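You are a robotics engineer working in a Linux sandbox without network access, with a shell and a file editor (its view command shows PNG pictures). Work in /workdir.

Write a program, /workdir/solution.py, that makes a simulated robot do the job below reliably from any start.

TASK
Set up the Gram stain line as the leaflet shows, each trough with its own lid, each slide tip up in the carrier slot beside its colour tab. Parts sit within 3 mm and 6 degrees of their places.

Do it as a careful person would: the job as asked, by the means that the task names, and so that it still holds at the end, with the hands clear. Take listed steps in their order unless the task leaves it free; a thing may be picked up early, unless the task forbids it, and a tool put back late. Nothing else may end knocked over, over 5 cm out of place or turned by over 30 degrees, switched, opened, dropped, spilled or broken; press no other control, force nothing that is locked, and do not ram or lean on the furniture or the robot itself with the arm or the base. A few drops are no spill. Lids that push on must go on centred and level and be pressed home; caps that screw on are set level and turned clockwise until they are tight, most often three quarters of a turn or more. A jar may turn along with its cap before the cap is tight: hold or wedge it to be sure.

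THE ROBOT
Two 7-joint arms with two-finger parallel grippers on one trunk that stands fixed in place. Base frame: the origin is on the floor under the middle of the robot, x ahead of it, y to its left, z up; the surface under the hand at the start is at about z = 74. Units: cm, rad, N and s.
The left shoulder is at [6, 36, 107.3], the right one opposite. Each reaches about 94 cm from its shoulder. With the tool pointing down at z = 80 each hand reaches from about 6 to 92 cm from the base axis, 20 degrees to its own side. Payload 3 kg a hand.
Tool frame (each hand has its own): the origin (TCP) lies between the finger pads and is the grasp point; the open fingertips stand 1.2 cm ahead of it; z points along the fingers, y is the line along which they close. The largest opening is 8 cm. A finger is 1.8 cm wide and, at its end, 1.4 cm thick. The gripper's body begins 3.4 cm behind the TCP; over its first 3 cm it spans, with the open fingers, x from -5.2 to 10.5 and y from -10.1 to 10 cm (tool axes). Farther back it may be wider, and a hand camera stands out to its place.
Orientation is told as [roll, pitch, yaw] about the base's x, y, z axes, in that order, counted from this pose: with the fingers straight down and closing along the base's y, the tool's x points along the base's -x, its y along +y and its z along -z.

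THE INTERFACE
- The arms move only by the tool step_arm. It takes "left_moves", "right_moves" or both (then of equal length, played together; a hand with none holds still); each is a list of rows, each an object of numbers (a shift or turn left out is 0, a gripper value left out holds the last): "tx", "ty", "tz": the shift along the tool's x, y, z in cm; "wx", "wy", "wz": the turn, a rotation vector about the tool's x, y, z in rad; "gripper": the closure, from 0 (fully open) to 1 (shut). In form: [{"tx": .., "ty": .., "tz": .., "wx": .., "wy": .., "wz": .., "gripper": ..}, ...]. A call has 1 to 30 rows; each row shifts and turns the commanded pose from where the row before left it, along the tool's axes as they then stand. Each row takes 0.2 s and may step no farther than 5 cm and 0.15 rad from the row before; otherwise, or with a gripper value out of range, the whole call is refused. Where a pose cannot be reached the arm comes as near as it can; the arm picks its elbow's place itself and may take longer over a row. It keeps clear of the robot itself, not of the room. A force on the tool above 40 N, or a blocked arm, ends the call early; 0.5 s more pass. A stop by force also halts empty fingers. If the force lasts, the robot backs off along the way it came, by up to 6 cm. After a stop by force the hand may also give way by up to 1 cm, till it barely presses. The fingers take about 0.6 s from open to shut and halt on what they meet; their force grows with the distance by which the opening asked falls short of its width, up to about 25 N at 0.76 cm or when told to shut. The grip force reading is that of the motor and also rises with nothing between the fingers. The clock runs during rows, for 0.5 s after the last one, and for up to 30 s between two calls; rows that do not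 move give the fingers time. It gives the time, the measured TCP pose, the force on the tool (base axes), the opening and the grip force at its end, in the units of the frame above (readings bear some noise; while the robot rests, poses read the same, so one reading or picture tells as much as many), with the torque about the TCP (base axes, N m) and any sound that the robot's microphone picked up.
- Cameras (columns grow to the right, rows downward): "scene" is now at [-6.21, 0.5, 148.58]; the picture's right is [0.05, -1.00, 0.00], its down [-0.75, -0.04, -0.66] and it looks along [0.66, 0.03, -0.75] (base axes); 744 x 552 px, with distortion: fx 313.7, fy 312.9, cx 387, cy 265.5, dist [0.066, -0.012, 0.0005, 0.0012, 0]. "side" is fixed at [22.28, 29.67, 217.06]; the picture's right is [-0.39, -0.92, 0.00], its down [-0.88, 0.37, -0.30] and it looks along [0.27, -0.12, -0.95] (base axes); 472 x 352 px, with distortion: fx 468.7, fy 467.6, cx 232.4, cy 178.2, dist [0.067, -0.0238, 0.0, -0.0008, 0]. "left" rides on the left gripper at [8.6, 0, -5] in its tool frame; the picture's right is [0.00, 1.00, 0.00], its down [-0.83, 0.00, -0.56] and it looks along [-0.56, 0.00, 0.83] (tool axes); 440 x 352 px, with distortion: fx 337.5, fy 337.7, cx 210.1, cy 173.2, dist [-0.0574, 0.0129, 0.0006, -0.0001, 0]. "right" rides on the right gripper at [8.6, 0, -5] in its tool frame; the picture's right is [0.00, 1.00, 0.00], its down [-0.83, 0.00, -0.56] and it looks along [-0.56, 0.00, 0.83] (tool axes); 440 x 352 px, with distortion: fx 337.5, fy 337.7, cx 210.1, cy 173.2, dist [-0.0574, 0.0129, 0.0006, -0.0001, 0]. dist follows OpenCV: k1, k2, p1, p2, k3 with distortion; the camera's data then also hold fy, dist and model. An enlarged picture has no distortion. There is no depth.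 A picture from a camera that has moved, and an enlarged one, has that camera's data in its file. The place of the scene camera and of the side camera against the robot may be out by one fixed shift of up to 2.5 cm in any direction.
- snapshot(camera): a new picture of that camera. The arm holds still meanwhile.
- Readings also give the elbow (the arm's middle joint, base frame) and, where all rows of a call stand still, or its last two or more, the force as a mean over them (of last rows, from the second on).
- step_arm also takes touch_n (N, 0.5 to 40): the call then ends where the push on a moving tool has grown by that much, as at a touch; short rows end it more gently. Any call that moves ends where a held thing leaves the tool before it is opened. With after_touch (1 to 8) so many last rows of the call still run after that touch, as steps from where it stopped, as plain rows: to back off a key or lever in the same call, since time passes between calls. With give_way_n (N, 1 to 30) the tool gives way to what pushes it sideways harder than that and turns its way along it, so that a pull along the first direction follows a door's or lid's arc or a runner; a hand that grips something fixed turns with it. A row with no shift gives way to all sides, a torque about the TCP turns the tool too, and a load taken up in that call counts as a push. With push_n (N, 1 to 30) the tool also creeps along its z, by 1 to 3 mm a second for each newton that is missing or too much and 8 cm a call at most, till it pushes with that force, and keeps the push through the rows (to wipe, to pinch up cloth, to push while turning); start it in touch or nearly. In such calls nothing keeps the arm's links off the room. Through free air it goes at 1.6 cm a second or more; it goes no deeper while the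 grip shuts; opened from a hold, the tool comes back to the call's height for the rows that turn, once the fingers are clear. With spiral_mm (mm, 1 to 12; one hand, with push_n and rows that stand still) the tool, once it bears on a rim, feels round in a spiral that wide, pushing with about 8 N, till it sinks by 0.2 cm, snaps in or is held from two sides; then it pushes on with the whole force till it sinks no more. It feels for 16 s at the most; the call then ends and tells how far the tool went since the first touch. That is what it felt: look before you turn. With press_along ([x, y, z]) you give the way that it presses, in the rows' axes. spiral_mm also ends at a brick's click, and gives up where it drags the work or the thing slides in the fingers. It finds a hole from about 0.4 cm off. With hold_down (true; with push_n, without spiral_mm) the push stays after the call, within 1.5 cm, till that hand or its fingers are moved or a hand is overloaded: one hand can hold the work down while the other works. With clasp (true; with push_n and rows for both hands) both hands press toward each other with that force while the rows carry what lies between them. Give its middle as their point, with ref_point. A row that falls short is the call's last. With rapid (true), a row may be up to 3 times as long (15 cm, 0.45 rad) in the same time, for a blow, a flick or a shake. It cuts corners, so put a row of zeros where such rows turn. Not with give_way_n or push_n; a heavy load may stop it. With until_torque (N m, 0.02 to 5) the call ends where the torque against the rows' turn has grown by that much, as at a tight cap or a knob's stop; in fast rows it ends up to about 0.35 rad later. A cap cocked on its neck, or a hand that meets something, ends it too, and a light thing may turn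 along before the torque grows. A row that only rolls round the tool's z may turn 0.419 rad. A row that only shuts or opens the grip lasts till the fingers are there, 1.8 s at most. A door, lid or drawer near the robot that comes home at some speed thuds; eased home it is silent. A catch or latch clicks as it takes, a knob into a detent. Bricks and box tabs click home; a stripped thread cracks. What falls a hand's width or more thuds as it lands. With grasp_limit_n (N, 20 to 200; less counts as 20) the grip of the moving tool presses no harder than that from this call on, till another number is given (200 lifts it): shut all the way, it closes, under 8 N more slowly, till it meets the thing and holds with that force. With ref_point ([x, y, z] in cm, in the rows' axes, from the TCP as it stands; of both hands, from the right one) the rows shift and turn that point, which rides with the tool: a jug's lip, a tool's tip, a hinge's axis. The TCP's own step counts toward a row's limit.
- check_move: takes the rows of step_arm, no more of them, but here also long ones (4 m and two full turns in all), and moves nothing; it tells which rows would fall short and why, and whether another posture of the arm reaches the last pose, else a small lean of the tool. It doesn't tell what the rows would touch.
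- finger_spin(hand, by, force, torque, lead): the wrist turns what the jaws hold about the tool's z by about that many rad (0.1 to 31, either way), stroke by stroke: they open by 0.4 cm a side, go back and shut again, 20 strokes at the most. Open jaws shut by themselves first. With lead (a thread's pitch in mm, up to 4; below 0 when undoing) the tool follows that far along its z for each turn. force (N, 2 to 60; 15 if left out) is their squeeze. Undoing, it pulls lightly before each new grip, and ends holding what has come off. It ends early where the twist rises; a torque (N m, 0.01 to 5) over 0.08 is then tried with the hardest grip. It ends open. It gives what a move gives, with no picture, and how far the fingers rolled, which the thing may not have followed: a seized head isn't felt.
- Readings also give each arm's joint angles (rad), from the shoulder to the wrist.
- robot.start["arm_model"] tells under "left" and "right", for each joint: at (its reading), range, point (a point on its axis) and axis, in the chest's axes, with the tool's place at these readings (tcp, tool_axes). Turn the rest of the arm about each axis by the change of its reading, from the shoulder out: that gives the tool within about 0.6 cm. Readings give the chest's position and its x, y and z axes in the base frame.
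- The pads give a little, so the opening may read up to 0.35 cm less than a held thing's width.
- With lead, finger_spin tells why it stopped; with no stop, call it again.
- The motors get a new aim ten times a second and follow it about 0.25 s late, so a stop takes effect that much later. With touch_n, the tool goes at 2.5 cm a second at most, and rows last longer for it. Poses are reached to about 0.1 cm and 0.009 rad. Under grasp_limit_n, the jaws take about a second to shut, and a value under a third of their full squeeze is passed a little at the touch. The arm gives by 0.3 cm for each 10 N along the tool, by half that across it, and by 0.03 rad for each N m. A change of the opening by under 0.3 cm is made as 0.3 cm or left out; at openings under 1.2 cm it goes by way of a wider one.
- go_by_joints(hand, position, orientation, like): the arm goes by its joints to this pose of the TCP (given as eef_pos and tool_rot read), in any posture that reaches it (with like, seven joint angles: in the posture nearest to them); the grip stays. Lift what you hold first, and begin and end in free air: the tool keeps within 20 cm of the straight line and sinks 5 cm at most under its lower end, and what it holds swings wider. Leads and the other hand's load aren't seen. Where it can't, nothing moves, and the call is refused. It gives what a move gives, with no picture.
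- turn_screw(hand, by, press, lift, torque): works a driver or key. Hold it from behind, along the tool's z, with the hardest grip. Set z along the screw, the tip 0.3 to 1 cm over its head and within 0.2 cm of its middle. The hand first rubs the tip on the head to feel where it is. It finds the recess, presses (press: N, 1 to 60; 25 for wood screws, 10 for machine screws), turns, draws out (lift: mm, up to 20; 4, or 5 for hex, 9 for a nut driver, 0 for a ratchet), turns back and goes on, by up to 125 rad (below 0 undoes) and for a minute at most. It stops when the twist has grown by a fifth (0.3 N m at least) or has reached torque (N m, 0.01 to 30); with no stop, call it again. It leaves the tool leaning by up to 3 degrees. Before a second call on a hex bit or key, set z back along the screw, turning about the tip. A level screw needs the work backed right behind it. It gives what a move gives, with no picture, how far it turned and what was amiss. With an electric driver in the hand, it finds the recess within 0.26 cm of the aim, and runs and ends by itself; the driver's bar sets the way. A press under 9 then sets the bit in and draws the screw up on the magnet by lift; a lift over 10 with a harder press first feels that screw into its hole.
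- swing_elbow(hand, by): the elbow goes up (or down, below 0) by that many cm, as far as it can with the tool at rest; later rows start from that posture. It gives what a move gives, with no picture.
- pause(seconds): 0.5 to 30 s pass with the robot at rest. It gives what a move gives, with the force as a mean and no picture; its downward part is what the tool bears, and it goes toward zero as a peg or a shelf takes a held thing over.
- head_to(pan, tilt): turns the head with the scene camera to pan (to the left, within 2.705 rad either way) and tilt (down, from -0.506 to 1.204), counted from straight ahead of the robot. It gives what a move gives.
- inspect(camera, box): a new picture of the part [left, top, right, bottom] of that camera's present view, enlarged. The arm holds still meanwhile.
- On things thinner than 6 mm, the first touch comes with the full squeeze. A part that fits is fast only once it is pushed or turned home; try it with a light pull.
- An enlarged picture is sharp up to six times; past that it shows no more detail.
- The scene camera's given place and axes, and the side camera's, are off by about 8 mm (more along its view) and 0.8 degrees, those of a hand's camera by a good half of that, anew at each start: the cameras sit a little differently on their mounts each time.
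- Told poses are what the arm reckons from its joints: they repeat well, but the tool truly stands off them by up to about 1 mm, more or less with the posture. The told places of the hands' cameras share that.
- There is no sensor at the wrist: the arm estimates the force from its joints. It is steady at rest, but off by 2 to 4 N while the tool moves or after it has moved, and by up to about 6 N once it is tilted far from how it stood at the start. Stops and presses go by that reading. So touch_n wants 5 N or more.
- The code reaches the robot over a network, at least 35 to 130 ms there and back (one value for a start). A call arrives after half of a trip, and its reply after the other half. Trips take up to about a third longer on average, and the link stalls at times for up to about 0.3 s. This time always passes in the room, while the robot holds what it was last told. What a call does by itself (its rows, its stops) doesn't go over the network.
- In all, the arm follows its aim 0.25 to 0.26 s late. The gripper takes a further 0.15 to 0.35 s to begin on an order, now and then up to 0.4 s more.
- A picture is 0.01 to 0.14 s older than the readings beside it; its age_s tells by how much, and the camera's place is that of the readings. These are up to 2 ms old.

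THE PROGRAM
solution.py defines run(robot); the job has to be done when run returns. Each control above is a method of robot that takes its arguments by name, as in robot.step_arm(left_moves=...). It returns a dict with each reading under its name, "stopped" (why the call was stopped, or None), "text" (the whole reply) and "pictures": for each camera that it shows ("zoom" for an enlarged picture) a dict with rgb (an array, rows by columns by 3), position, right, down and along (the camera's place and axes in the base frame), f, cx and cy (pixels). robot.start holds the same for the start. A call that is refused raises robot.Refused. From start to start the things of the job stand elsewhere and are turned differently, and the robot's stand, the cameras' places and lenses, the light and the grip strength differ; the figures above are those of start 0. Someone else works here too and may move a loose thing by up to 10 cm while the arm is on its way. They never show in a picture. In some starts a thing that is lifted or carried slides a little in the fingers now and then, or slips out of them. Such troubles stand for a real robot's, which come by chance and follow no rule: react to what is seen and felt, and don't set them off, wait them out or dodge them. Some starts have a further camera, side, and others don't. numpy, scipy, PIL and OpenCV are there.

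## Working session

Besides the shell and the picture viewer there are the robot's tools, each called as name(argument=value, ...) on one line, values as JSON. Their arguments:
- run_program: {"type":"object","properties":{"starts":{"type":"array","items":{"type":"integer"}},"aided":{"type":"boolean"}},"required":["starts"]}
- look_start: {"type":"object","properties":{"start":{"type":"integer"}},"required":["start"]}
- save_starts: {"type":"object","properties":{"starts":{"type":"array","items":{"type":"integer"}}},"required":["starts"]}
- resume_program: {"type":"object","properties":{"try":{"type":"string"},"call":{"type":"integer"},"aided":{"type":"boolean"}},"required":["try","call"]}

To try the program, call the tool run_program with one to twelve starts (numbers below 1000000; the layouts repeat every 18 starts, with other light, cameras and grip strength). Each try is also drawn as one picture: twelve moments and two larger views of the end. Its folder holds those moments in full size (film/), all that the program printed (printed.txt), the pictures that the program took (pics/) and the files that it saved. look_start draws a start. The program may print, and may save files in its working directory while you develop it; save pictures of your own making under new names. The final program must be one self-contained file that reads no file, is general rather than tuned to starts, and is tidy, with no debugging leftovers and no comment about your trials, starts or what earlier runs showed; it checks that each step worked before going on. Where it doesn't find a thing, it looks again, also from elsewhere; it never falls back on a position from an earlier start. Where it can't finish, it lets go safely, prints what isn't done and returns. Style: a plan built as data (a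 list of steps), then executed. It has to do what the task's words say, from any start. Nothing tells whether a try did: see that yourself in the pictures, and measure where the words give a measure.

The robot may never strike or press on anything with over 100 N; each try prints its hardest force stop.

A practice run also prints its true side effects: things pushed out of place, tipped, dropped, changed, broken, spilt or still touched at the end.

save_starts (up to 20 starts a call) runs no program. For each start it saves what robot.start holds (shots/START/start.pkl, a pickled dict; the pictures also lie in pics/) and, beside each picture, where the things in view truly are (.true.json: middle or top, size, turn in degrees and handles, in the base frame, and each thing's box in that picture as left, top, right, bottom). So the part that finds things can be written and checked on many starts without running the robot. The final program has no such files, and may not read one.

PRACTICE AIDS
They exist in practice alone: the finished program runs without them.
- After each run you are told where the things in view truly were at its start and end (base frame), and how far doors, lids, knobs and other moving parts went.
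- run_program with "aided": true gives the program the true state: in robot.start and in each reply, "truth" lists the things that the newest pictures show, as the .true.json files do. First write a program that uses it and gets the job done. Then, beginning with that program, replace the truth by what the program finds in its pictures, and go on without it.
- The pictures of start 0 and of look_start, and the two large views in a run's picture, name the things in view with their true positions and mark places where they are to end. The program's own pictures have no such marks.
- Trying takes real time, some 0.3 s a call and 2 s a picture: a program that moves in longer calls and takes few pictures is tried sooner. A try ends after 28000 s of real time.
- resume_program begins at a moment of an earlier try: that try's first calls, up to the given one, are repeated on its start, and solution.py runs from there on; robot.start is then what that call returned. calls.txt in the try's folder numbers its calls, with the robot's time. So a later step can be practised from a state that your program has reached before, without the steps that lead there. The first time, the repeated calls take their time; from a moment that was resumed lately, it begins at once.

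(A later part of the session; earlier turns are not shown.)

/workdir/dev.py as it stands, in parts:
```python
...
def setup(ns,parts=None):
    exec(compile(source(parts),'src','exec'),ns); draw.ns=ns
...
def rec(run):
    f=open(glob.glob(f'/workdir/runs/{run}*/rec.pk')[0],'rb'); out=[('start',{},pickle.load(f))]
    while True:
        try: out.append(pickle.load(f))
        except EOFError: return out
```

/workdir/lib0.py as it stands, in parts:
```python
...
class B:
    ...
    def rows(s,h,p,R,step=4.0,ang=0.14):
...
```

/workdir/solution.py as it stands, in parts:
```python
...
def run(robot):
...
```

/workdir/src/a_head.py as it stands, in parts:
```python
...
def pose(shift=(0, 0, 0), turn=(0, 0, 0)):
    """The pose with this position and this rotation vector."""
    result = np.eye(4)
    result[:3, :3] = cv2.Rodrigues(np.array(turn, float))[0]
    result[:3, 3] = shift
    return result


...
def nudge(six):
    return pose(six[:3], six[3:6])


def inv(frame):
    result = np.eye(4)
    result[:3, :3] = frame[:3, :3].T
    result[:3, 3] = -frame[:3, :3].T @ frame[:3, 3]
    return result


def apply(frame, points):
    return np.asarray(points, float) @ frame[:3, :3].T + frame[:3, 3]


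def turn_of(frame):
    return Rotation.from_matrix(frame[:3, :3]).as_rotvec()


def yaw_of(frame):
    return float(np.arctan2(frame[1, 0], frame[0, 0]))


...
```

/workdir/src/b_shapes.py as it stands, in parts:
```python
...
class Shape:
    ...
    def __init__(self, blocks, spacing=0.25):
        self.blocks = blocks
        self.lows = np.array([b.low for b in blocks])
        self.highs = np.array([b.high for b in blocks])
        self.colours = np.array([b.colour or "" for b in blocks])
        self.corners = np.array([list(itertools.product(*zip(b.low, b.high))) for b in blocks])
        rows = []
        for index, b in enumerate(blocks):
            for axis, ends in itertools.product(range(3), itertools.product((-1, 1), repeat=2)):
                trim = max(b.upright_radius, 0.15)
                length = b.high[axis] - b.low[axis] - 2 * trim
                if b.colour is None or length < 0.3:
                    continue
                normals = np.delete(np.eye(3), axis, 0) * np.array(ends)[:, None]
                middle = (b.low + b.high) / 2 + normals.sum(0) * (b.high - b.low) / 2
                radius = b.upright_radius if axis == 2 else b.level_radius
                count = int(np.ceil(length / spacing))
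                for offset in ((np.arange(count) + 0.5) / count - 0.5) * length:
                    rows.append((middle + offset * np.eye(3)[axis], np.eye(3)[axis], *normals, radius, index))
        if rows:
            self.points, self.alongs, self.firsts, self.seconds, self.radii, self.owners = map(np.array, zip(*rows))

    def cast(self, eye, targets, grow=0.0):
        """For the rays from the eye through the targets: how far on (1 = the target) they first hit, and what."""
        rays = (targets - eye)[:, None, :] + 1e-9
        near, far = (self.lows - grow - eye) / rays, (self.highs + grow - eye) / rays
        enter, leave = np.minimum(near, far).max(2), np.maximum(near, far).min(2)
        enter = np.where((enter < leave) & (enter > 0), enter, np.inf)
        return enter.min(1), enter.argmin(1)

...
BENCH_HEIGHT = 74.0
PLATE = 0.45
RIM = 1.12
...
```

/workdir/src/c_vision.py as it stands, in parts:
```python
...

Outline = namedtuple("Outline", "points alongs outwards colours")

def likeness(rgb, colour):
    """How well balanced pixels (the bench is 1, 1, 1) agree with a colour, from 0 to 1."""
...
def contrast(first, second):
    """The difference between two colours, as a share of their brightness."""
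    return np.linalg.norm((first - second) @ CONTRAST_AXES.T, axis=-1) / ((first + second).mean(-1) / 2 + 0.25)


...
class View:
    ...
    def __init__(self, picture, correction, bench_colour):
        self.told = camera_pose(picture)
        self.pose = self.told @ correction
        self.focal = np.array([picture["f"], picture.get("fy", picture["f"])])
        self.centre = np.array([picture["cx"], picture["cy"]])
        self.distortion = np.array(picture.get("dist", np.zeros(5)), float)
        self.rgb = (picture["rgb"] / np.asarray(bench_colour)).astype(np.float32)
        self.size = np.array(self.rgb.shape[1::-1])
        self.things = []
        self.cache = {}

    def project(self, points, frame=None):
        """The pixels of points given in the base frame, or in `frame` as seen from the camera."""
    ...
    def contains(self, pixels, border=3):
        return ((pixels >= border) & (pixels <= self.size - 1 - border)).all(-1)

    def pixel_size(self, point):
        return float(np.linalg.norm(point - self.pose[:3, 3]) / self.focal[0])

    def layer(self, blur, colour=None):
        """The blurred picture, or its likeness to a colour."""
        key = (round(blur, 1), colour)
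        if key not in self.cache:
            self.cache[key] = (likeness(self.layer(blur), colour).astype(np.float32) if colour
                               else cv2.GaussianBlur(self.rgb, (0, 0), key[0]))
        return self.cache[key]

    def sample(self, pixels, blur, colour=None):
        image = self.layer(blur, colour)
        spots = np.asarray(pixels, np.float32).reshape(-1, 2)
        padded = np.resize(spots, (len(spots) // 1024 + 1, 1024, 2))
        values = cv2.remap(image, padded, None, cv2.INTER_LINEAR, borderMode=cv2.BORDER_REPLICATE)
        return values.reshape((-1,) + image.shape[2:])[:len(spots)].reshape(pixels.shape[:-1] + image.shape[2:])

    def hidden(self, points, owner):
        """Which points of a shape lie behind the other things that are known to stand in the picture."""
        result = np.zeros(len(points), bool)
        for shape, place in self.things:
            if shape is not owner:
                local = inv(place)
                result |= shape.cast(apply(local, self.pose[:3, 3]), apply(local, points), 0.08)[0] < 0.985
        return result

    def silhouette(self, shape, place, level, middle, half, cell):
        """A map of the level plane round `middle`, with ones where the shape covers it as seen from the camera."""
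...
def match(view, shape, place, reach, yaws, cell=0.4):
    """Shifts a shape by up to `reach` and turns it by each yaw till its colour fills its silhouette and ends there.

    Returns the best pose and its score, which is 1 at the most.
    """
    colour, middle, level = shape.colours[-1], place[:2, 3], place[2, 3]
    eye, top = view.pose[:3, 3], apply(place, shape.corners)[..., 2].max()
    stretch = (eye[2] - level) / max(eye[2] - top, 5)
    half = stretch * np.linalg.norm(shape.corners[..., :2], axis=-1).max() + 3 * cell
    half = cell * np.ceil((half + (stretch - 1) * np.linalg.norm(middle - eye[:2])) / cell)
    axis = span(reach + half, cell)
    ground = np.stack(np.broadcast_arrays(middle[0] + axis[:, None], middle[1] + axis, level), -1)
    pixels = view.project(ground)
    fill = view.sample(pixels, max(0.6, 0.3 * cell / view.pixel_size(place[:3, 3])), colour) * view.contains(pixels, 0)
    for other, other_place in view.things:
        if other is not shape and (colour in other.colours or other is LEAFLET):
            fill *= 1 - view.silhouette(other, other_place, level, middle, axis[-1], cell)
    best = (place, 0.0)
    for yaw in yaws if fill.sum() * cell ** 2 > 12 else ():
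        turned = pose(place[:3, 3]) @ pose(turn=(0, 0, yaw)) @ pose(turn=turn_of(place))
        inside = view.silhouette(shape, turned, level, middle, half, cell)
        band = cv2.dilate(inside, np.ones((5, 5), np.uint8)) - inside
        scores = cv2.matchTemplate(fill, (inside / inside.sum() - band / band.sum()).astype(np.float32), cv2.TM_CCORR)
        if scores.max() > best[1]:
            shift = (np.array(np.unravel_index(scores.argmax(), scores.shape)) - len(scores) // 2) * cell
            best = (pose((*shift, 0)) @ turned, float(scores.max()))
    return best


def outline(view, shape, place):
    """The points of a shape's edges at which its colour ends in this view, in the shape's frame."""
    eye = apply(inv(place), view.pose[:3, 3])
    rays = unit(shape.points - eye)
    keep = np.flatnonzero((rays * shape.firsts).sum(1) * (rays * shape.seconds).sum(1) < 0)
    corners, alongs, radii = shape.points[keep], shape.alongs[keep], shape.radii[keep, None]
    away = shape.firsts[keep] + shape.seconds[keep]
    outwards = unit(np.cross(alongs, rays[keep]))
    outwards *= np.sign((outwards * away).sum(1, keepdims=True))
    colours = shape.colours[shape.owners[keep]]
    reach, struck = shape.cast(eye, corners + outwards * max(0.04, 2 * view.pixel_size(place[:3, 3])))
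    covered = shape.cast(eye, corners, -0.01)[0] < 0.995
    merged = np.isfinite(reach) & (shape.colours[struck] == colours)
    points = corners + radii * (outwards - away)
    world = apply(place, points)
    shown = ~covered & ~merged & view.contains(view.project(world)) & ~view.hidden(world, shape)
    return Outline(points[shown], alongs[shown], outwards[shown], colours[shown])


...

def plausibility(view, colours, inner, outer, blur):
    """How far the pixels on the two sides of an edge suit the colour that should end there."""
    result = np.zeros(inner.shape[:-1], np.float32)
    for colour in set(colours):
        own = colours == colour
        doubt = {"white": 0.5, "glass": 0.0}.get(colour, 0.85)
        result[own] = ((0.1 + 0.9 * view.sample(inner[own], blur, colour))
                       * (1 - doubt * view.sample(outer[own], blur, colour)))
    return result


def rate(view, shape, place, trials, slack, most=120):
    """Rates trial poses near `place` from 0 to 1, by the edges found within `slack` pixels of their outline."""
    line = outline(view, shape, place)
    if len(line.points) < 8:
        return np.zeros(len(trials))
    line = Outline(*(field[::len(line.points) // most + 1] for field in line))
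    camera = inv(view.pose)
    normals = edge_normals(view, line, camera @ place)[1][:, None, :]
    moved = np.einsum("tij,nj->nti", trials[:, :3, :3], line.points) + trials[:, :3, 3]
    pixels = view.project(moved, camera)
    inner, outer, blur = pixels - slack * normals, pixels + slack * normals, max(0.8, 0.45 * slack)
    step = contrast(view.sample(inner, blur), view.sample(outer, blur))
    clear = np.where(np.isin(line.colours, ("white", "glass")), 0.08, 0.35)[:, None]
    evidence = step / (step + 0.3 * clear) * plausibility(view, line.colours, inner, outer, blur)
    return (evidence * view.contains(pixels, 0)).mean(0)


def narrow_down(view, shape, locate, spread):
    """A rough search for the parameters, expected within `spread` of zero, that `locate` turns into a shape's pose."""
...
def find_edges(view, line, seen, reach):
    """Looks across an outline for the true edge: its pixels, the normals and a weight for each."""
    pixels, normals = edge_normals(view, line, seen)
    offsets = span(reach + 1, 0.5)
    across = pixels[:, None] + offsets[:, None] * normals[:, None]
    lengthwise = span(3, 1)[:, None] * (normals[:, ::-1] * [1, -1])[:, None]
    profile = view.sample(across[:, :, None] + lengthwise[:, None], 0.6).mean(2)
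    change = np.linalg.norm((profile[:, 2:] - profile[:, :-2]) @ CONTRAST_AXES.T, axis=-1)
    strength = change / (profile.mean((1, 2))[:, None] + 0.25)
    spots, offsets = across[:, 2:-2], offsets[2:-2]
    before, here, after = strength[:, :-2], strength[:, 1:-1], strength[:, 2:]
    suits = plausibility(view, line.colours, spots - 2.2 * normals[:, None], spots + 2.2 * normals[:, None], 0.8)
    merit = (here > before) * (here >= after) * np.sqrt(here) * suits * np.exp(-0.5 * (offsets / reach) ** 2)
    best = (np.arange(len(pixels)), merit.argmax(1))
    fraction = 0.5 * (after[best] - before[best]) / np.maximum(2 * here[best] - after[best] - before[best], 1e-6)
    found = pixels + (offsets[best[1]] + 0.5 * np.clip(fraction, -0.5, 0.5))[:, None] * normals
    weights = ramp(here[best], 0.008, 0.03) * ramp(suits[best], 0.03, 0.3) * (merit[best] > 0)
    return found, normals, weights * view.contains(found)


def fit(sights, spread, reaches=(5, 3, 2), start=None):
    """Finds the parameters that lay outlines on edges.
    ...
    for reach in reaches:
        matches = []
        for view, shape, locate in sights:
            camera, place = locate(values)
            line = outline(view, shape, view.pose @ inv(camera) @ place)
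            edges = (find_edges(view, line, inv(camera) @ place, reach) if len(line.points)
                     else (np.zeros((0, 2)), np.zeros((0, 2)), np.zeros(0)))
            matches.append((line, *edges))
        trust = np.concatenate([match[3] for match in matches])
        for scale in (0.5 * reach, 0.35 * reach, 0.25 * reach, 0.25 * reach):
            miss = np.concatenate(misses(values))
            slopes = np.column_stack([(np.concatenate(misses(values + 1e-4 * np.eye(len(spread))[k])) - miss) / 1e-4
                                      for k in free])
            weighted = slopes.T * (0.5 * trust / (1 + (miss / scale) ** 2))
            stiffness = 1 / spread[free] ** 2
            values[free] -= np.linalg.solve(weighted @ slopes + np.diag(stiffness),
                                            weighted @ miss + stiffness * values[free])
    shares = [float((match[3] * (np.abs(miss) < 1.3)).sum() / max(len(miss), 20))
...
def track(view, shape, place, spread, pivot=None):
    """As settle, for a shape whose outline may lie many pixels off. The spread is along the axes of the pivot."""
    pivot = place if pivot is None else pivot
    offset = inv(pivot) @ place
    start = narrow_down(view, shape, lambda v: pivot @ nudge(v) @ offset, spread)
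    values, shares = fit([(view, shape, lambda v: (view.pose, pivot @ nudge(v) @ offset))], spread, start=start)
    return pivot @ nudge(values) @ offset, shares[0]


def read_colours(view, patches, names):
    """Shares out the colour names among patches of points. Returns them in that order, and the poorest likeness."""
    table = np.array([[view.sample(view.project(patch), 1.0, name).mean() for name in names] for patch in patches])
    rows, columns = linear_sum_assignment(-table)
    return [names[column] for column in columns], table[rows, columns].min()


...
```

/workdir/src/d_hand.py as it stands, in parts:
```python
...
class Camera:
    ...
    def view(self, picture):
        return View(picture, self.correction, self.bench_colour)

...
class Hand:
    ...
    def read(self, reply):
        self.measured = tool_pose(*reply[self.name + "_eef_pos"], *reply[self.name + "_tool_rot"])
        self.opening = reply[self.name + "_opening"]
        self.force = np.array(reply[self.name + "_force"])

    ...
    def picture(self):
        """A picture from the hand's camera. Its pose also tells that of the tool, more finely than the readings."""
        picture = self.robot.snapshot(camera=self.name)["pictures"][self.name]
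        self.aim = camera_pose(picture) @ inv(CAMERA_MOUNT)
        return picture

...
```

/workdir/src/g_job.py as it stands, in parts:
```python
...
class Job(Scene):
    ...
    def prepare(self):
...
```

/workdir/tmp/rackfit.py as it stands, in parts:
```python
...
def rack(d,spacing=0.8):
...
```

resume_program(try="007_start0", call=62, aided=true)

```text
start 0: the program ran to its end; ended at 147 s after 20 calls; force stops 0; side effects: gs trough purple is still touched; picture: runs/008_start0/film.png
truly, at the start (base frame, cm): purple stain trough middle [70.1, -30.6, 77.0], turned 160.0 degrees; purple trough lid middle [74.0, 47.6, 75.3], turned -179.0 degrees; brown stain trough middle [47.3, 33.7, 77.0], turned -166.0 degrees; brown trough lid middle [52.3, -38.5, 75.3], turned 76.0 degrees; white stain trough middle [72.2, -17.1, 77.0], turned -51.0 degrees; white trough lid middle [59.9, 39.0, 75.3], turned 178.0 degrees; red stain trough middle [54.3, 52.5, 77.0], turned 35.0 degrees; red trough lid middle [50.8, -17.0, 75.3], turned 80.0 degrees; drip pan middle [45.9, 21.6, 75.1], turned -75.0 degrees; slide carrier middle [45.6, 10.3, 75.7], turned -177.0 degrees; green-tipped slide middle [72.5, 6.2, 78.6], turned -90.0 degrees; pink-tipped slide middle [72.5, 23.0, 78.6], turned -90.0 degrees; blue-tipped slide middle [72.5, -5.0, 78.6], turned -90.0 degrees; yellow-tipped slide middle [72.3, 11.8, 78.6], turned -90.0 degrees; orange-tipped slide middle [72.5, 17.4, 78.6], turned -90.0 degrees; white-tipped slide middle [72.3, 0.6, 78.6], turned -90.0 degrees
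truly, at the end (base frame, cm): purple stain trough middle [60.2, 25.3, 79.9], turned 89.0 degrees; purple trough lid middle [74.0, 47.6, 75.3], turned -179.0 degrees; brown stain trough middle [47.3, 33.7, 77.0], turned -166.0 degrees; white stain trough middle [72.2, -17.1, 77.0], turned -51.0 degrees; white trough lid middle [59.9, 39.0, 75.3], turned 178.0 degrees; red stain trough middle [54.3, 52.5, 77.0], turned 35.0 degrees; red trough lid middle [50.8, -17.0, 75.3], turned 80.0 degrees; drip pan middle [45.9, 21.6, 75.1], turned -75.0 degrees; slide carrier middle [45.6, 10.3, 75.7], turned -177.0 degrees; green-tipped slide middle [72.5, 6.2, 78.6], turned -90.0 degrees; pink-tipped slide middle [72.5, 23.0, 78.6], turned -90.0 degrees; blue-tipped slide middle [72.5, -5.0, 78.6], turned -90.0 degrees; yellow-tipped slide middle [72.3, 11.8, 78.6], turned -90.0 degrees; orange-tipped slide middle [72.5, 17.4, 78.6], turned -90.0 degrees; white-tipped slide middle [72.3, 0.6, 78.6], turned -90.0 degrees; leaflet middle [91.4, 10.0, 87.3], turned -89.0 degrees
.1, -0.18] 4.77 stopped in row 7 (right hand): the force on the tool changed by as much as was asked; the commanded pose now lies on the row's line, as far along as the tool got
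    ["stopped in row 7 (right hand): the force on the tool changed by as much as was asked; the commanded pose now lies on the row's line, as far along as the tool got"]
    [{'name': 'purple stain trough', 'centre': [60.7, 25.0, 78.7], 'size': [4.8, 10.8, 6.0], 'yaw': 90.0, 'tilt': 0, 'foot_top_z': [75.7, 81.7]}]
spiral 142.8 [57.43, 25.36, 79.92] [-0.002, -0.392, -0.012] [2.0, -1.2, 0.6] [0.09, 0.23, 0.1] 4.77 stopped in row 2 (right hand): it sank and bears again, or is held from two sides; the commanded pose is now the measured one
    ['the right tool went since the first touch: [0.08, 0.32, -0.99]', 'stopped in row 2 (right hand): it sank and bears again, or is held from two sides; the commanded pose is now the measured one']
    [{'name': 'purple stain trough', 'centre': [61.0, 25.3, 78.1], 'size': [4.8, 10.8, 6.0], 'yaw': 89.0, 'tilt': 7, 'foot_top_z': [74.5, 81.8]}]
pic 142.8 [57.43, 25.36, 79.92] [-0.002, -0.392, -0.012] [2.0, -1.2, 0.6] [0.09, 0.23, 0.1] 4.77 stopped in row 2 (right hand): it sank and bears again, or is held from two sides; the commanded pose is now the measured one
    ['taken']
    [{'name': 'purple stain trough', 'centre': [61.0, 25.3, 78.1], 'size': [4.8, 10.8, 6.0], 'yaw': 89.0, 'tilt': 7, 'foot_top_z': [74.5, 81.8]}]
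back 145.1 [56.58, 25.34, 81.75] [-0.002, -0.393, -0.01] [1.2, -0.6, -0.9] [0.11, 0.12, 0.04] 4.77 None
    []
    [{'name': 'purple stain trough', 'centre': [60.2, 25.3, 80.0], 'size': [4.8, 10.8, 6.0], 'yaw': 89.0, 'tilt': 7, 'foot_top_z': [76.3, 83.6]}]
swing 146.1 [31.85, 50.12, 103.75] [-0.003, -0.004, 0.002] [1.0, -1.4, -1.8] [0.21, 0.17, -0.01] 8.0 None
    ['left hand out of reach, approached as far as the arm can: row 1']
    [{'name': 'purple stain trough', 'centre': [60.1, 25.3, 79.9], 'size': [4.8, 10.8, 6.0], 'yaw': 89.0, 'tilt': 7, 'foot_top_z': [76.3, 83.6]}]
[-0.429, -0.812, -0.073, 2.866, -0.054, 1.086, -0.454] [-9.9, 29.39, 135.02]
swing 147.1 [56.59, 25.36, 81.73] [-0.002, -0.391, -0.01] [0.5, 0.0, -1.5] [0.22, -0.11, -0.11] 4.77 None
    ['right hand out of reach, approached as far as the arm can: row 1']
    [{'name': 'purple stain trough', 'centre': [60.2, 25.3, 79.9], 'size': [4.8, 10.8, 6.0], 'yaw': 89.0, 'tilt': 7, 'foot_top_z': [76.3, 83.6]}]
[1.192, 1.058, -0.389, 1.234, 0.0, 0.681, 1.04] [20.5, -8.1, 116.2]
```

```bash
cd /workdir; cut -c1-260 runs/008_start0/printed.txt | grep -v "^pic\|taken" | sed 's/the commanded pose.*//' | head -50
```

```text
['stopped', 'text', 'clock', 'left_eef_pos', 'left_tool_rot', 'left_force', 'left_moment', 'left_opening', 'left_grip_force', 'left_joint angles', 'left_elbow', 'right_eef_pos', 'right_tool_rot', 'right_force', 'right_moment', 'right_opening', 'right_grip_forc
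shift 107.7 [56.82, 25.31, 81.8] [-0.003, -0.271, 0.01] [0.7, -0.7, -0.8] [0.04, -0.01, -0.04] 4.77 None
    []
    [{'name': 'purple stain trough', 'centre': [60.0, 25.3, 79.4], 'size': [4.8, 10.8, 6.0], 'yaw': 90.0, 'tilt': 2, 'foot_top_z': [76.2, 82.5]}]
touch 109.6 [56.83, 25.32, 80.92] [-0.003, -0.269, 0.01] [1.6, -0.5, 0.0] [0.22, 0.1, 0.02] 4.77 stopped in row 7 (right hand): the force on the tool changed by as much as was asked; 
    ["stopped in row 7 (right hand): the force on the tool changed by as much as was asked; 
    [{'name': 'purple stain trough', 'centre': [60.0, 25.3, 78.5], 'size': [4.8, 10.8, 6.0], 'yaw': 90.0, 'tilt': 2, 'foot_top_z': [75.3, 81.7]}]
spiral 124.6 [56.91, 25.27, 79.73] [0.0, -0.333, -0.002] [1.1, -0.1, 0.4] [0.0, 0.07, -0.05] 4.77 stopped in row 2 (right hand): it sank and bears again, or is held from two sides; 
    ['the right tool went since the first touch: [0.06, -0.05, -1.19]', 'stopped in row 2 (right hand): it sank and bears again, or is held from two sides; 
    [{'name': 'purple stain trough', 'centre': [60.2, 25.2, 77.5], 'size': [4.8, 10.8, 6.0], 'yaw': 90.0, 'tilt': 0, 'foot_top_z': [74.5, 80.5]}]
    [{'name': 'purple stain trough', 'centre': [60.2, 25.2, 77.5], 'size': [4.8, 10.8, 6.0], 'yaw': 90.0, 'tilt': 0, 'foot_top_z': [74.5, 80.5]}]
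back 126.7 [56.74, 25.34, 81.77] [0.0, -0.335, -0.002] [1.1, -0.8, -1.3] [0.07, 0.07, -0.09] 4.77 None
    []
    [{'name': 'purple stain trough', 'centre': [60.1, 25.3, 79.5], 'size': [4.8, 10.8, 6.0], 'yaw': 90.0, 'tilt': 0, 'foot_top_z': [76.5, 82.5]}]
shift 127.7 [56.59, 25.53, 81.71] [0.0, -0.335, -0.002] [1.0, -1.4, -1.7] [0.12, 0.02, 0.01] 4.77 None
    []
    [{'name': 'purple stain trough', 'centre': [59.9, 25.5, 79.5], 'size': [4.8, 10.8, 6.0], 'yaw': 90.0, 'tilt': 0, 'foot_top_z': [76.5, 82.5]}]
touch 129.3 [56.66, 25.56, 80.93] [0.0, -0.335, -0.002] [0.8, -1.3, -0.4] [0.28, -0.03, 0.08] 4.77 stopped in row 5 (right hand): the force on the tool changed by as much as was asked; 
    ["stopped in row 5 (right hand): the force on the tool changed by as much as was asked; 
    [{'name': 'purple stain trough', 'centre': [60.0, 25.5, 78.7], 'size': [4.8, 10.8, 6.0], 'yaw': 90.0, 'tilt': 0, 'foot_top_z': [75.7, 81.7]}]
spiral 133.8 [56.81, 25.38, 79.73] [-0.002, -0.34, 0.0] [-0.9, -0.4, 1.5] [-0.01, 0.0, 0.0] 4.77 stopped in row 2 (right hand): it sank and bears again, or is held from two sides; 
    ['the right tool went since the first touch: [0.14, -0.22, -1.19]', 'stopped in row 2 (right hand): it sank and bears again, or is held from two sides; 
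    [{'name': 'purple stain trough', 'centre': [60.1, 25.4, 77.5], 'size': [4.8, 10.8, 6.0], 'yaw': 90.0, 'tilt': 0, 'foot_top_z': [74.5, 80.5]}]
    [{'name': 'purple stain trough', 'centre': [60.1, 25.4, 77.5], 'size': [4.8, 10.8, 6.0], 'yaw': 90.0, 'tilt': 0, 'foot_top_z': [74.5, 80.5]}]
back 135.9 [56.73, 25.29, 81.77] [-0.002, -0.34, 0.002] [0.7, 0.3, 0.3] [0.08, 0.18, -0.16] 4.77 None
    []
    [{'name': 'purple stain trough', 'centre': [60.1, 25.3, 79.6], 'size': [4.8, 10.8, 6.0], 'yaw': 90.0, 'tilt': 0, 'foot_top_z': [76.6, 82.6]}]
shift 136.9 [57.19, 25.04, 81.85] [-0.002, -0.34, 0.002] [0.4, 0.9, -0.5] [-0.05, -0.04, -0.15] 4.77 None
    []
    [{'name': 'purple stain trough', 'centre': [60.5, 25.0, 79.6], 'size': [4.8, 10.8, 6.0], 'yaw': 90.0, 'tilt': 0, 'foot_top_z': [76.6, 82.6]}]
touch 138.9 [57.34, 25.05, 80.9] [-0.002, -0.34, 0.002] [0.6, 0.2, -0.1] [-0.05, -0.1, -0.18] 4.77 stopped in row 7 (right hand): the force on the tool changed by as much as was asked; 
    ["stopped in row 7 (right hand): the force on the tool changed by as much as was asked; 
    [{'name': 'purple stain trough', 'centre': [60.7, 25.0, 78.7], 'size': [4.8, 10.8, 6.0], 'yaw': 90.0, 'tilt': 0, 'foot_top_z': [75.7, 81.7]}]
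spiral 142.8 [57.43, 25.36, 79.92] [-0.002, -0.392, -0.012] [2.0, -1.2, 0.6] [0.09, 0.23, 0.1] 4.77 stopped in row 2 (right hand): it sank and bears again, or is held from two sides; 
    ['the right tool went since the first touch: [0.08, 0.32, -0.99]', 'stopped in row 2 (right hand): it sank and bears again, or is held from two sides; 
    [{'name': 'purple stain trough', 'centre': [61.0, 25.3, 78.1], 'size': [4.8, 10.8, 6.0], 'yaw': 89.0, 'tilt': 7, 'foot_top_z': [74.5, 81.8]}]
    [{'name': 'purple stain trough', 'centre': [61.0, 25.3, 78.1], 'size': [4.8, 10.8, 6.0], 'yaw': 89.0, 'tilt': 7, 'foot_top_z': [74.5, 81.8]}]
back 145.1 [56.58, 25.34, 81.75] [-0.002, -0.393, -0.01] [1.2, -0.6, -0.9] [0.11, 0.12, 0.04] 4.77 None
    []
    [{'name': 'purple stain trough', 'centre': [60.2, 25.3, 80.0], 'size': [4.8, 10.8, 6.0], 'yaw': 89.0, 'tilt': 7, 'foot_top_z': [76.3, 83.6]}]
swing 146.1 [31.85, 50.12, 103.75] [-0.003, -0.004, 0.002] [1.0, -1.4, -1.8] [0.21, 0.17, -0.01] 8.0 None
    ['left hand out of reach, approached as far as the arm can: row 1']
    [{'name': 'purple stain trough', 'centre': [60.1, 25.3, 79.9], 'size': [4.8, 10.8, 6.0], 'yaw': 89.0, 'tilt': 7, 'foot_top_z': [76.3, 83.6]}]
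[-0.429, -0.812, -0.073, 2.866, -0.054, 1.086, -0.454] [-9.9, 29.39, 135.02]
swing 147.1 [56.59, 25.36, 81.73] [-0.002, -0.391, -0.01] [0.5, 0.0, -1.5] [0.22, -0.11, -0.11] 4.77 None
    ['right hand out of reach, approached as far as the arm can: row 1']
    [{'name': 'purple stain trough', 'centre': [60.2, 25.3, 79.9], 'size': [4.8, 10.8, 6.0], 'yaw': 89.0, 'tilt': 7, 'foot_top_z': [76.3, 83.6]}]
[1.192, 1.058, -0.389, 1.234, 0.0, 0.681, 1.04] [20.5, -8.1, 116.2]
```

```bash
cd /workdir; cp -r src tmp/src_v1; cat tmp/t4.py; cat tmp/plan.py
```

```text
import sys; sys.path.insert(0,'/workdir')
from dev import *
setup(globals(),'abc')
cal=pickle.load(open('/workdir/tmp/scal.pkl','rb')); ims=[]
P={c+' stain trough':tray_shape(c,6) for c in('purple','brown','white','red')}
P.update({c+' trough lid':lid_shape(c) for c in('purple','brown','white','red')}); P['drip pan']=tray_shape('teal',2.2); P['slide carrier']=Shape([block(9.9,3.6,0,3.4,'black')])
for s in range(18):
    C,col,R=cal[s]; v=View(start(s)['pictures']['scene'],C,col); T=truth(s); t0=time.time()
    v.things=[(RACK_PLATE,R),(RACK,R)]
    S,sc=match(v,STAND,flat(R[0,3]+14,R[1,3],74),9,span(.3,.03),.3)
    v.things.append((STAND,S))
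    L,sl=match(v,LEAFLET_FOOT,flat(S[0,3]+13,S[1,3],74)@LEAFLET_LEAN,11,span(.4,.04),.4)
    v.things.append((LEAFLET,L)); out=[]; items=[(LEAFLET,L)]
    for n,sh in P.items():
        c=[match(v,sh,flat(R[0,3]+x,R[1,3]+y,74),11,np.arange(12)*np.pi/12,.5) for x in(-12,8,28) for y in range(-60,61,20)]
        c.sort(key=lambda a:-a[1]); p,sc=match(v,sh,c[0][0],1.5,span(.2,.04),.25)
        x,share=fit([(v,sh,lambda x:(v.pose,p@flat(*x)))],[.5,.5,0,.06],(3,2,2)); p=p@flat(*x)
        nxt=[b[1] for b in c if np.linalg.norm(b[0][:2,3]-p[:2,3])>6][0]
        e=np.linalg.norm(p[:2,3]-T[n]['centre'][:2]); ey=wrap(np.degrees(yaw_of(p))-T[n]['yaw']-90,180)
        out.append('%.2f/%.2f %.2f%s'%(sc,nxt,share[0],' !%s %.1f %.0f'%(n,e,ey) if e>1.2 or abs(ey)>4 else '')); items.append((sh,p))
        v.things.append((sh,p))
    print(s,(L[:2,3]-S[:2,3]).round(0),round(yaw_of(L),2),round(sl,2),'|'.join(out),round(time.time()-t0))
    c=v.project(R[:3,3]).astype(int); box=(c[0]-220,c[1]-150,c[0]+220,c[1]+70); ims.append(draw(v,items,1,crop=box))
cat(ims,cols=3)
import sys; sys.path.insert(0,'/workdir')
from dev import *
setup(globals())
cal=pickle.load(open('/workdir/tmp/scal.pkl','rb'))
class Fake:
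    def __init__(s,st): s.start=st
def world(s):
    C,col,R=cal[s]; v=View(start(s)['pictures']['scene'],C,col); T=truth(s)
    j=Job(Fake(start(s))); j.rack=R; j.stand=flat(R[0,3]+12.2,R[1,3]-1.15,74)
    L,sc=match(v,LEAFLET,flat(R[0,3]+24,R[1,3],74)@LEAFLET_LEAN,18,span(.4,.05),.8)
    L,sh=track(v,LEAFLET,L,(.8,.8,0,0,.02,.04),L@inv(LEAFLET_LEAN)); j.leaflet=L
    j.parts={(st.kind,st.colour):Part(st) for st in make_plan(TIP_COLOURS)}
    for (k,c),p in j.parts.items():
        n={'trough':c+' stain trough','lid':c+' trough lid','drip pan':'drip pan','carrier':'slide carrier','slide':c+'-tipped slide'}[k]; t=T[n]
        p.place=flat(*t['centre'][:2],74.8 if k=='slide' else 74,0 if k=='slide' else np.radians(t['yaw']+90))
    return j,(L[:2,3]-j.stand[:2,3]).round(0),round(yaw_of(L),2),round(sc,2),round(sh,2)
if __name__=='__main__':
  for s in range(18):
    j,*info=world(s); t0=time.time(); out=[]
    for p in j.parts.values():
        t=next(j.transfers(p,p.place,j.goal(p),j.hands),None)
        if t is None: out.append('RELAY')
        else:
            e=Rotation.from_matrix((t.grip.tcp@DOWN)[:3,:3]).as_euler('xyz'); far=(t.goal@t.grip.tcp)[0,0]>.5
            out.append(t.hand.name[0].upper()+('%+.1f'%e[1] if abs(e[1])>.01 else '')+('@%.0f'%(t.goal@t.grip.tcp-t.goal)[0,3] if abs(t.grip.tcp[0,3])>.1 else '')+('x' if t.grip.width==3.6 and p.step.kind=='lid' else '')+('f' if far else ''))
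        p.place=j.goal(p); p.seated=True
    print(s,*info,' '.join(out),'%.0fs'%(time.time()-t0))
```

```bash
cd /workdir; python - <<'E'
import re
def sub(f,a,b,n=1):
    s=open(f).read(); assert s.count(a)>=1,(f,a); open(f,'w').write(s.replace(a,b) if n==0 else s.replace(a,b,n))
B='src/b_shapes.py'; C='src/c_vision.py'
sub(B,'PLATE = 0.45','PLATE = 0.5')
sub(B,'''                count = int(np.ceil(length / spacing))
                for offset in ((np.arange(count) + 0.5) / count - 0.5) * length:
                    rows.append((middle + offset * np.eye(3)[axis], np.eye(3)[axis], *normals, radius, index))
        if rows:
            self.points, self.alongs, self.firsts, self.seconds, self.radii, self.owners = map(np.array, zip(*rows))
''','''                count, along, edge = int(np.ceil(length / spacing)), np.eye(3)[axis], len(rows)
                for offset in ((np.arange(count) + 0.5) / count - 0.5) * length:
                    rows.append((middle + offset * along, along, *normals, radius, b.colour, edge))
        if rows:
            self.points, self.alongs, self.firsts, self.seconds, self.radii, self.tints, self.edges = map(
                np.array, zip(*rows))
''')
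sub(C,'"points alongs outwards colours")','"points alongs outwards colours edges")')
sub(C,'''    def layer(self, blur, colour=None):
        """The blurred picture, or its likeness to a colour."""
        key = (round(blur, 1), colour)
        if key not in self.cache:
            self.cache[key] = (likeness(self.layer(blur), colour).astype(np.float32) if colour
                               else cv2.GaussianBlur(self.rgb, (0, 0), key[0]))
        return self.cache[key]

    def sample(self, pixels, blur, colour=None):
        image = self.layer(blur, colour)
        spots = np.asarray(pixels, np.float32).reshape(-1, 2)
        padded = np.resize(spots, (len(spots) // 1024 + 1, 1024, 2))
        values = cv2.remap(image, padded, None, cv2.INTER_LINEAR, borderMode=cv2.BORDER_REPLICATE)
        return values.reshape((-1,) + image.shape[2:])[:len(spots)].reshape(pixels.shape[:-1] + image.shape[2:])
''','''    def sample(self, pixels, blur):
        """The colours of the blurred picture at these pixels."""
        blur = round(blur * 5) / 5
        if blur not in self.blurred:
            self.blurred[blur] = cv2.GaussianBlur(self.rgb, (0, 0), blur)
        spots = np.asarray(pixels, np.float32).reshape(-1, 2)
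        padded = np.resize(spots, (len(spots) // 1024 + 1, 1024, 2))
        values = cv2.remap(self.blurred[blur], padded, None, cv2.INTER_LINEAR, borderMode=cv2.BORDER_REPLICATE)
        return values.reshape(-1, 3)[:len(spots)].reshape(pixels.shape[:-1] + (3,))
''')
sub(C,'self.cache = {}','self.blurred = {}')
sub(C,'''    def hidden(self, points, owner):
        """Which points of a shape lie behind the other things that are known to stand in the picture."""
        result = np.zeros(len(points), bool)
        for shape, place in self.things:
            if shape is not owner:
                local = inv(place)
                result |= shape.cast(apply(local, self.pose[:3, 3]), apply(local, points), 0.08)[0] < 0.985
        return result
''','''    def hidden(self, points, owner):
        """Which points of a shape lie behind other known things, or right in front of one of the same colour."""
        result = np.zeros(len(points), bool)
        for shape, place in self.things:
            if shape is not owner:
                local, alike = inv(place), shape.colours[-1] == owner.colours[-1] and len(shape.blocks) == 1
                reach = shape.cast(apply(local, self.pose[:3, 3]), apply(local, points), 0.08)[0]
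                result |= reach < (1.06 if alike else 0.985)
        return result
''')
sub(C,'''    fill = view.sample(pixels, max(0.6, 0.3 * cell / view.pixel_size(place[:3, 3])), colour) * view.contains(pixels, 0)
''','''    blur = max(0.6, 0.3 * cell / view.pixel_size(place[:3, 3]))
    fill = (likeness(view.sample(pixels, blur), colour) * view.contains(pixels, 0)).astype(np.float32)
''')
sub(C,'colours = shape.colours[shape.owners[keep]]','colours = shape.tints[keep]')
sub(C,'outwards[shown], colours[shown])','outwards[shown], colours[shown], shape.edges[keep][shown])')
sub(C,'''def plausibility(view, colours, inner, outer, blur):
    """How far the pixels on the two sides of an edge suit the colour that should end there."""''','''def plausibility(colours, inner, outer):
    """How far what is seen on the two sides of an edge suits the colour that should end there."""''')
sub(C,'''        result[own] = ((0.1 + 0.9 * view.sample(inner[own], blur, colour))
                       * (1 - doubt * view.sample(outer[own], blur, colour)))
''','''        result[own] = (0.1 + 0.9 * likeness(inner[own], colour)) * (1 - doubt * likeness(outer[own], colour))
''')
sub(C,'''    inner, outer, blur = pixels - slack * normals, pixels + slack * normals, max(0.8, 0.45 * slack)
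    step = contrast(view.sample(inner, blur), view.sample(outer, blur))
''','''    inner, outer = (view.sample(pixels + side * slack * normals, max(0.8, 0.45 * slack)) for side in (-1, 1))
    step = contrast(inner, outer)
''')
sub(C,'plausibility(view, line.colours, inner, outer, blur)','plausibility(line.colours, inner, outer)')
sub(C,'''    suits = plausibility(view, line.colours, spots - 2.2 * normals[:, None], spots + 2.2 * normals[:, None], 0.8)
''','''    suits = plausibility(line.colours, *(view.sample(spots + side * normals[:, None], 0.8) for side in (-2.2, 2.2)))
''')
sub(C,'''        trust = np.concatenate([match[3] for match in matches])
''','''        # The points of one edge err together, so that a long edge counts no more than eight points do.
        trust = np.concatenate([weights / np.maximum((line.edges == line.edges[:, None]).sum(1) / 8, 1)
                                for line, _, _, weights in matches])
''')
sub(C,'''    start = narrow_down(view, shape, lambda v: pivot @ nudge(v) @ offset, spread)
    values, shares = fit([(view, shape, lambda v: (view.pose, pivot @ nudge(v) @ offset))], spread, start=start)
    return''','''    sights = [(view, shape, lambda v: (view.pose, pivot @ nudge(v) @ offset))]
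    values, shares = fit(sights, spread)
    if shares[0] < 0.93:
        start = narrow_down(view, shape, lambda v: pivot @ nudge(v) @ offset, spread)
        far_values, far_shares = fit(sights, spread, start=start)
        if far_shares[0] > shares[0] + 0.05:
            values, shares = far_values, far_shares
    return''')
sub(C,'[[view.sample(view.project(patch), 1.0, name).mean() for name in names] for patch in patches])','[[likeness(view.sample(view.project(patch), 1.0), name).mean() for name in names]\n                      for patch in patches])')
E
cat > tmp/replay.py <<'E'
"""replays the recorded calls of a run while they match in kind"""
from dev import *
class Replay:
    class Refused(Exception): pass
    def __init__(s,run,upto=None):
        s.R=rec(run); s.start=s.R[0][2]; s.n=0
    def __getattr__(s,name):
        def call(**kw):
            for k in range(s.n+1,len(s.R)):
                if s.R[k][0]==name: s.n=k; return s.R[k][2]
            raise EOFError
        return call
E
cat > tmp/t5.py <<'E'
from tmp.replay import *
setup(globals())
r=Replay('007'); j=Job(r)
import cProfile,pstats
t=time.time(); cProfile.run('j.prepare()','tmp/prof'); print(time.time()-t, r.n)
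pstats.Stats('tmp/prof').sort_stats('cumtime').print_stats(22)
print(j.rack[:3,3],yaw_of(j.rack))
for h in j.hands: print(h.camera.correction[:3,3],turn_of(h.camera.correction))
for p in j.parts.values(): print(p.name,p.place[:3,3],round(yaw_of(p.place),3))
pickle.dump(dict(rack=j.rack,stand=j.stand,leaflet=j.leaflet,cams=[(c.correction,c.bench_colour) for c in(j.hands[0].camera,j.hands[1].camera,j.head)],parts={k:p.place for k,p in j.parts.items()}),open('tmp/j007.pkl','wb'))
E
./py tmp/t5.py 2>&1 | cut -c1-130
```

```text
17.87046194076538 48
Fri Dec 25 07:51:28 2026    tmp/prof

         876094 function calls (876092 primitive calls) in 17.868 seconds

   Ordered by: cumulative time
   List reduced from 302 to 22 due to restriction <22>

   ncalls  tottime  percall  cumtime  percall filename:lineno(function)
        1    0.000    0.000   17.868   17.868 {built-in method builtins.exec}
        1    0.000    0.000   17.868   17.868 <string>:1(<module>)
        1    0.006    0.006   17.868   17.868 src:921(prepare)
        1    0.001    0.001   12.386   12.386 src:889(survey)
       30    0.001    0.000   12.358    0.412 src:477(search)
      314    0.278    0.001   12.195    0.039 src:291(match)
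     2316    9.020    0.004    9.020    0.004 {matchTemplate}
      648    0.002    0.000    8.831    0.014 {built-in method builtins.sorted}
      300    0.002    0.000    8.829    0.029 src:480(<genexpr>)
       45    0.093    0.002    4.993    0.111 src:407(fit)
        2    0.001    0.000    3.749    1.874 src:832(calibrate)
    40703    2.489    0.000    2.489    0.000 {method 'reduce' of 'numpy.ufunc' objects}
      202    0.277    0.001    1.800    0.009 src:387(find_edges)
      206    0.051    0.000    1.770    0.009 src:321(outline)
     2116    0.455    0.000    1.542    0.001 src:115(cast)
       40    0.001    0.000    1.354    0.034 src:449(settle)
     2725    0.053    0.000    1.236    0.000 src:418(misses)
     6602    0.643    0.000    1.020    0.000 src:243(project)
      798    0.037    0.000    1.009    0.001 src:200(likeness)
     1006    0.016    0.000    1.002    0.001 src:260(sample)
     8614    0.018    0.000    0.970    0.000 {method 'max' of 'numpy.ndarray' objects}


[60.275 10.147 74.478] 0.0031923614045732116
[ 0.107 -0.072 -0.466] [-0.006  0.008 -0.001]
[ 0.012 -0.013  0.596] [-0.004  0.007 -0.006]
purple trough [ 70.35  -30.449  73.978] 1.212
brown trough [47.325 33.609 73.978] 1.823
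white trough [ 72.367 -16.992  73.978] 0.665
red trough [54.243 52.494 73.978] 2.219
purple lid [73.862 47.608 73.978] 1.577
brown lid [ 52.488 -38.44   73.978] 2.902
white lid [59.993 39.047 73.978] 1.542
red lid [ 51.046 -16.993  73.978] 2.972
teal drip pan [45.98  21.605 73.978] 0.28
black carrier [45.69  10.291 73.978] 1.632
white slide [72.514  0.674 74.778] 0.003
orange slide [72.461 17.474 74.778] 0.003
yellow slide [72.479 11.874 74.778] 0.003
blue slide [72.532 -4.926 74.778] 0.003
pink slide [72.443 23.074 74.778] 0.003
green slide [72.496  6.274 74.778] 0.003
```

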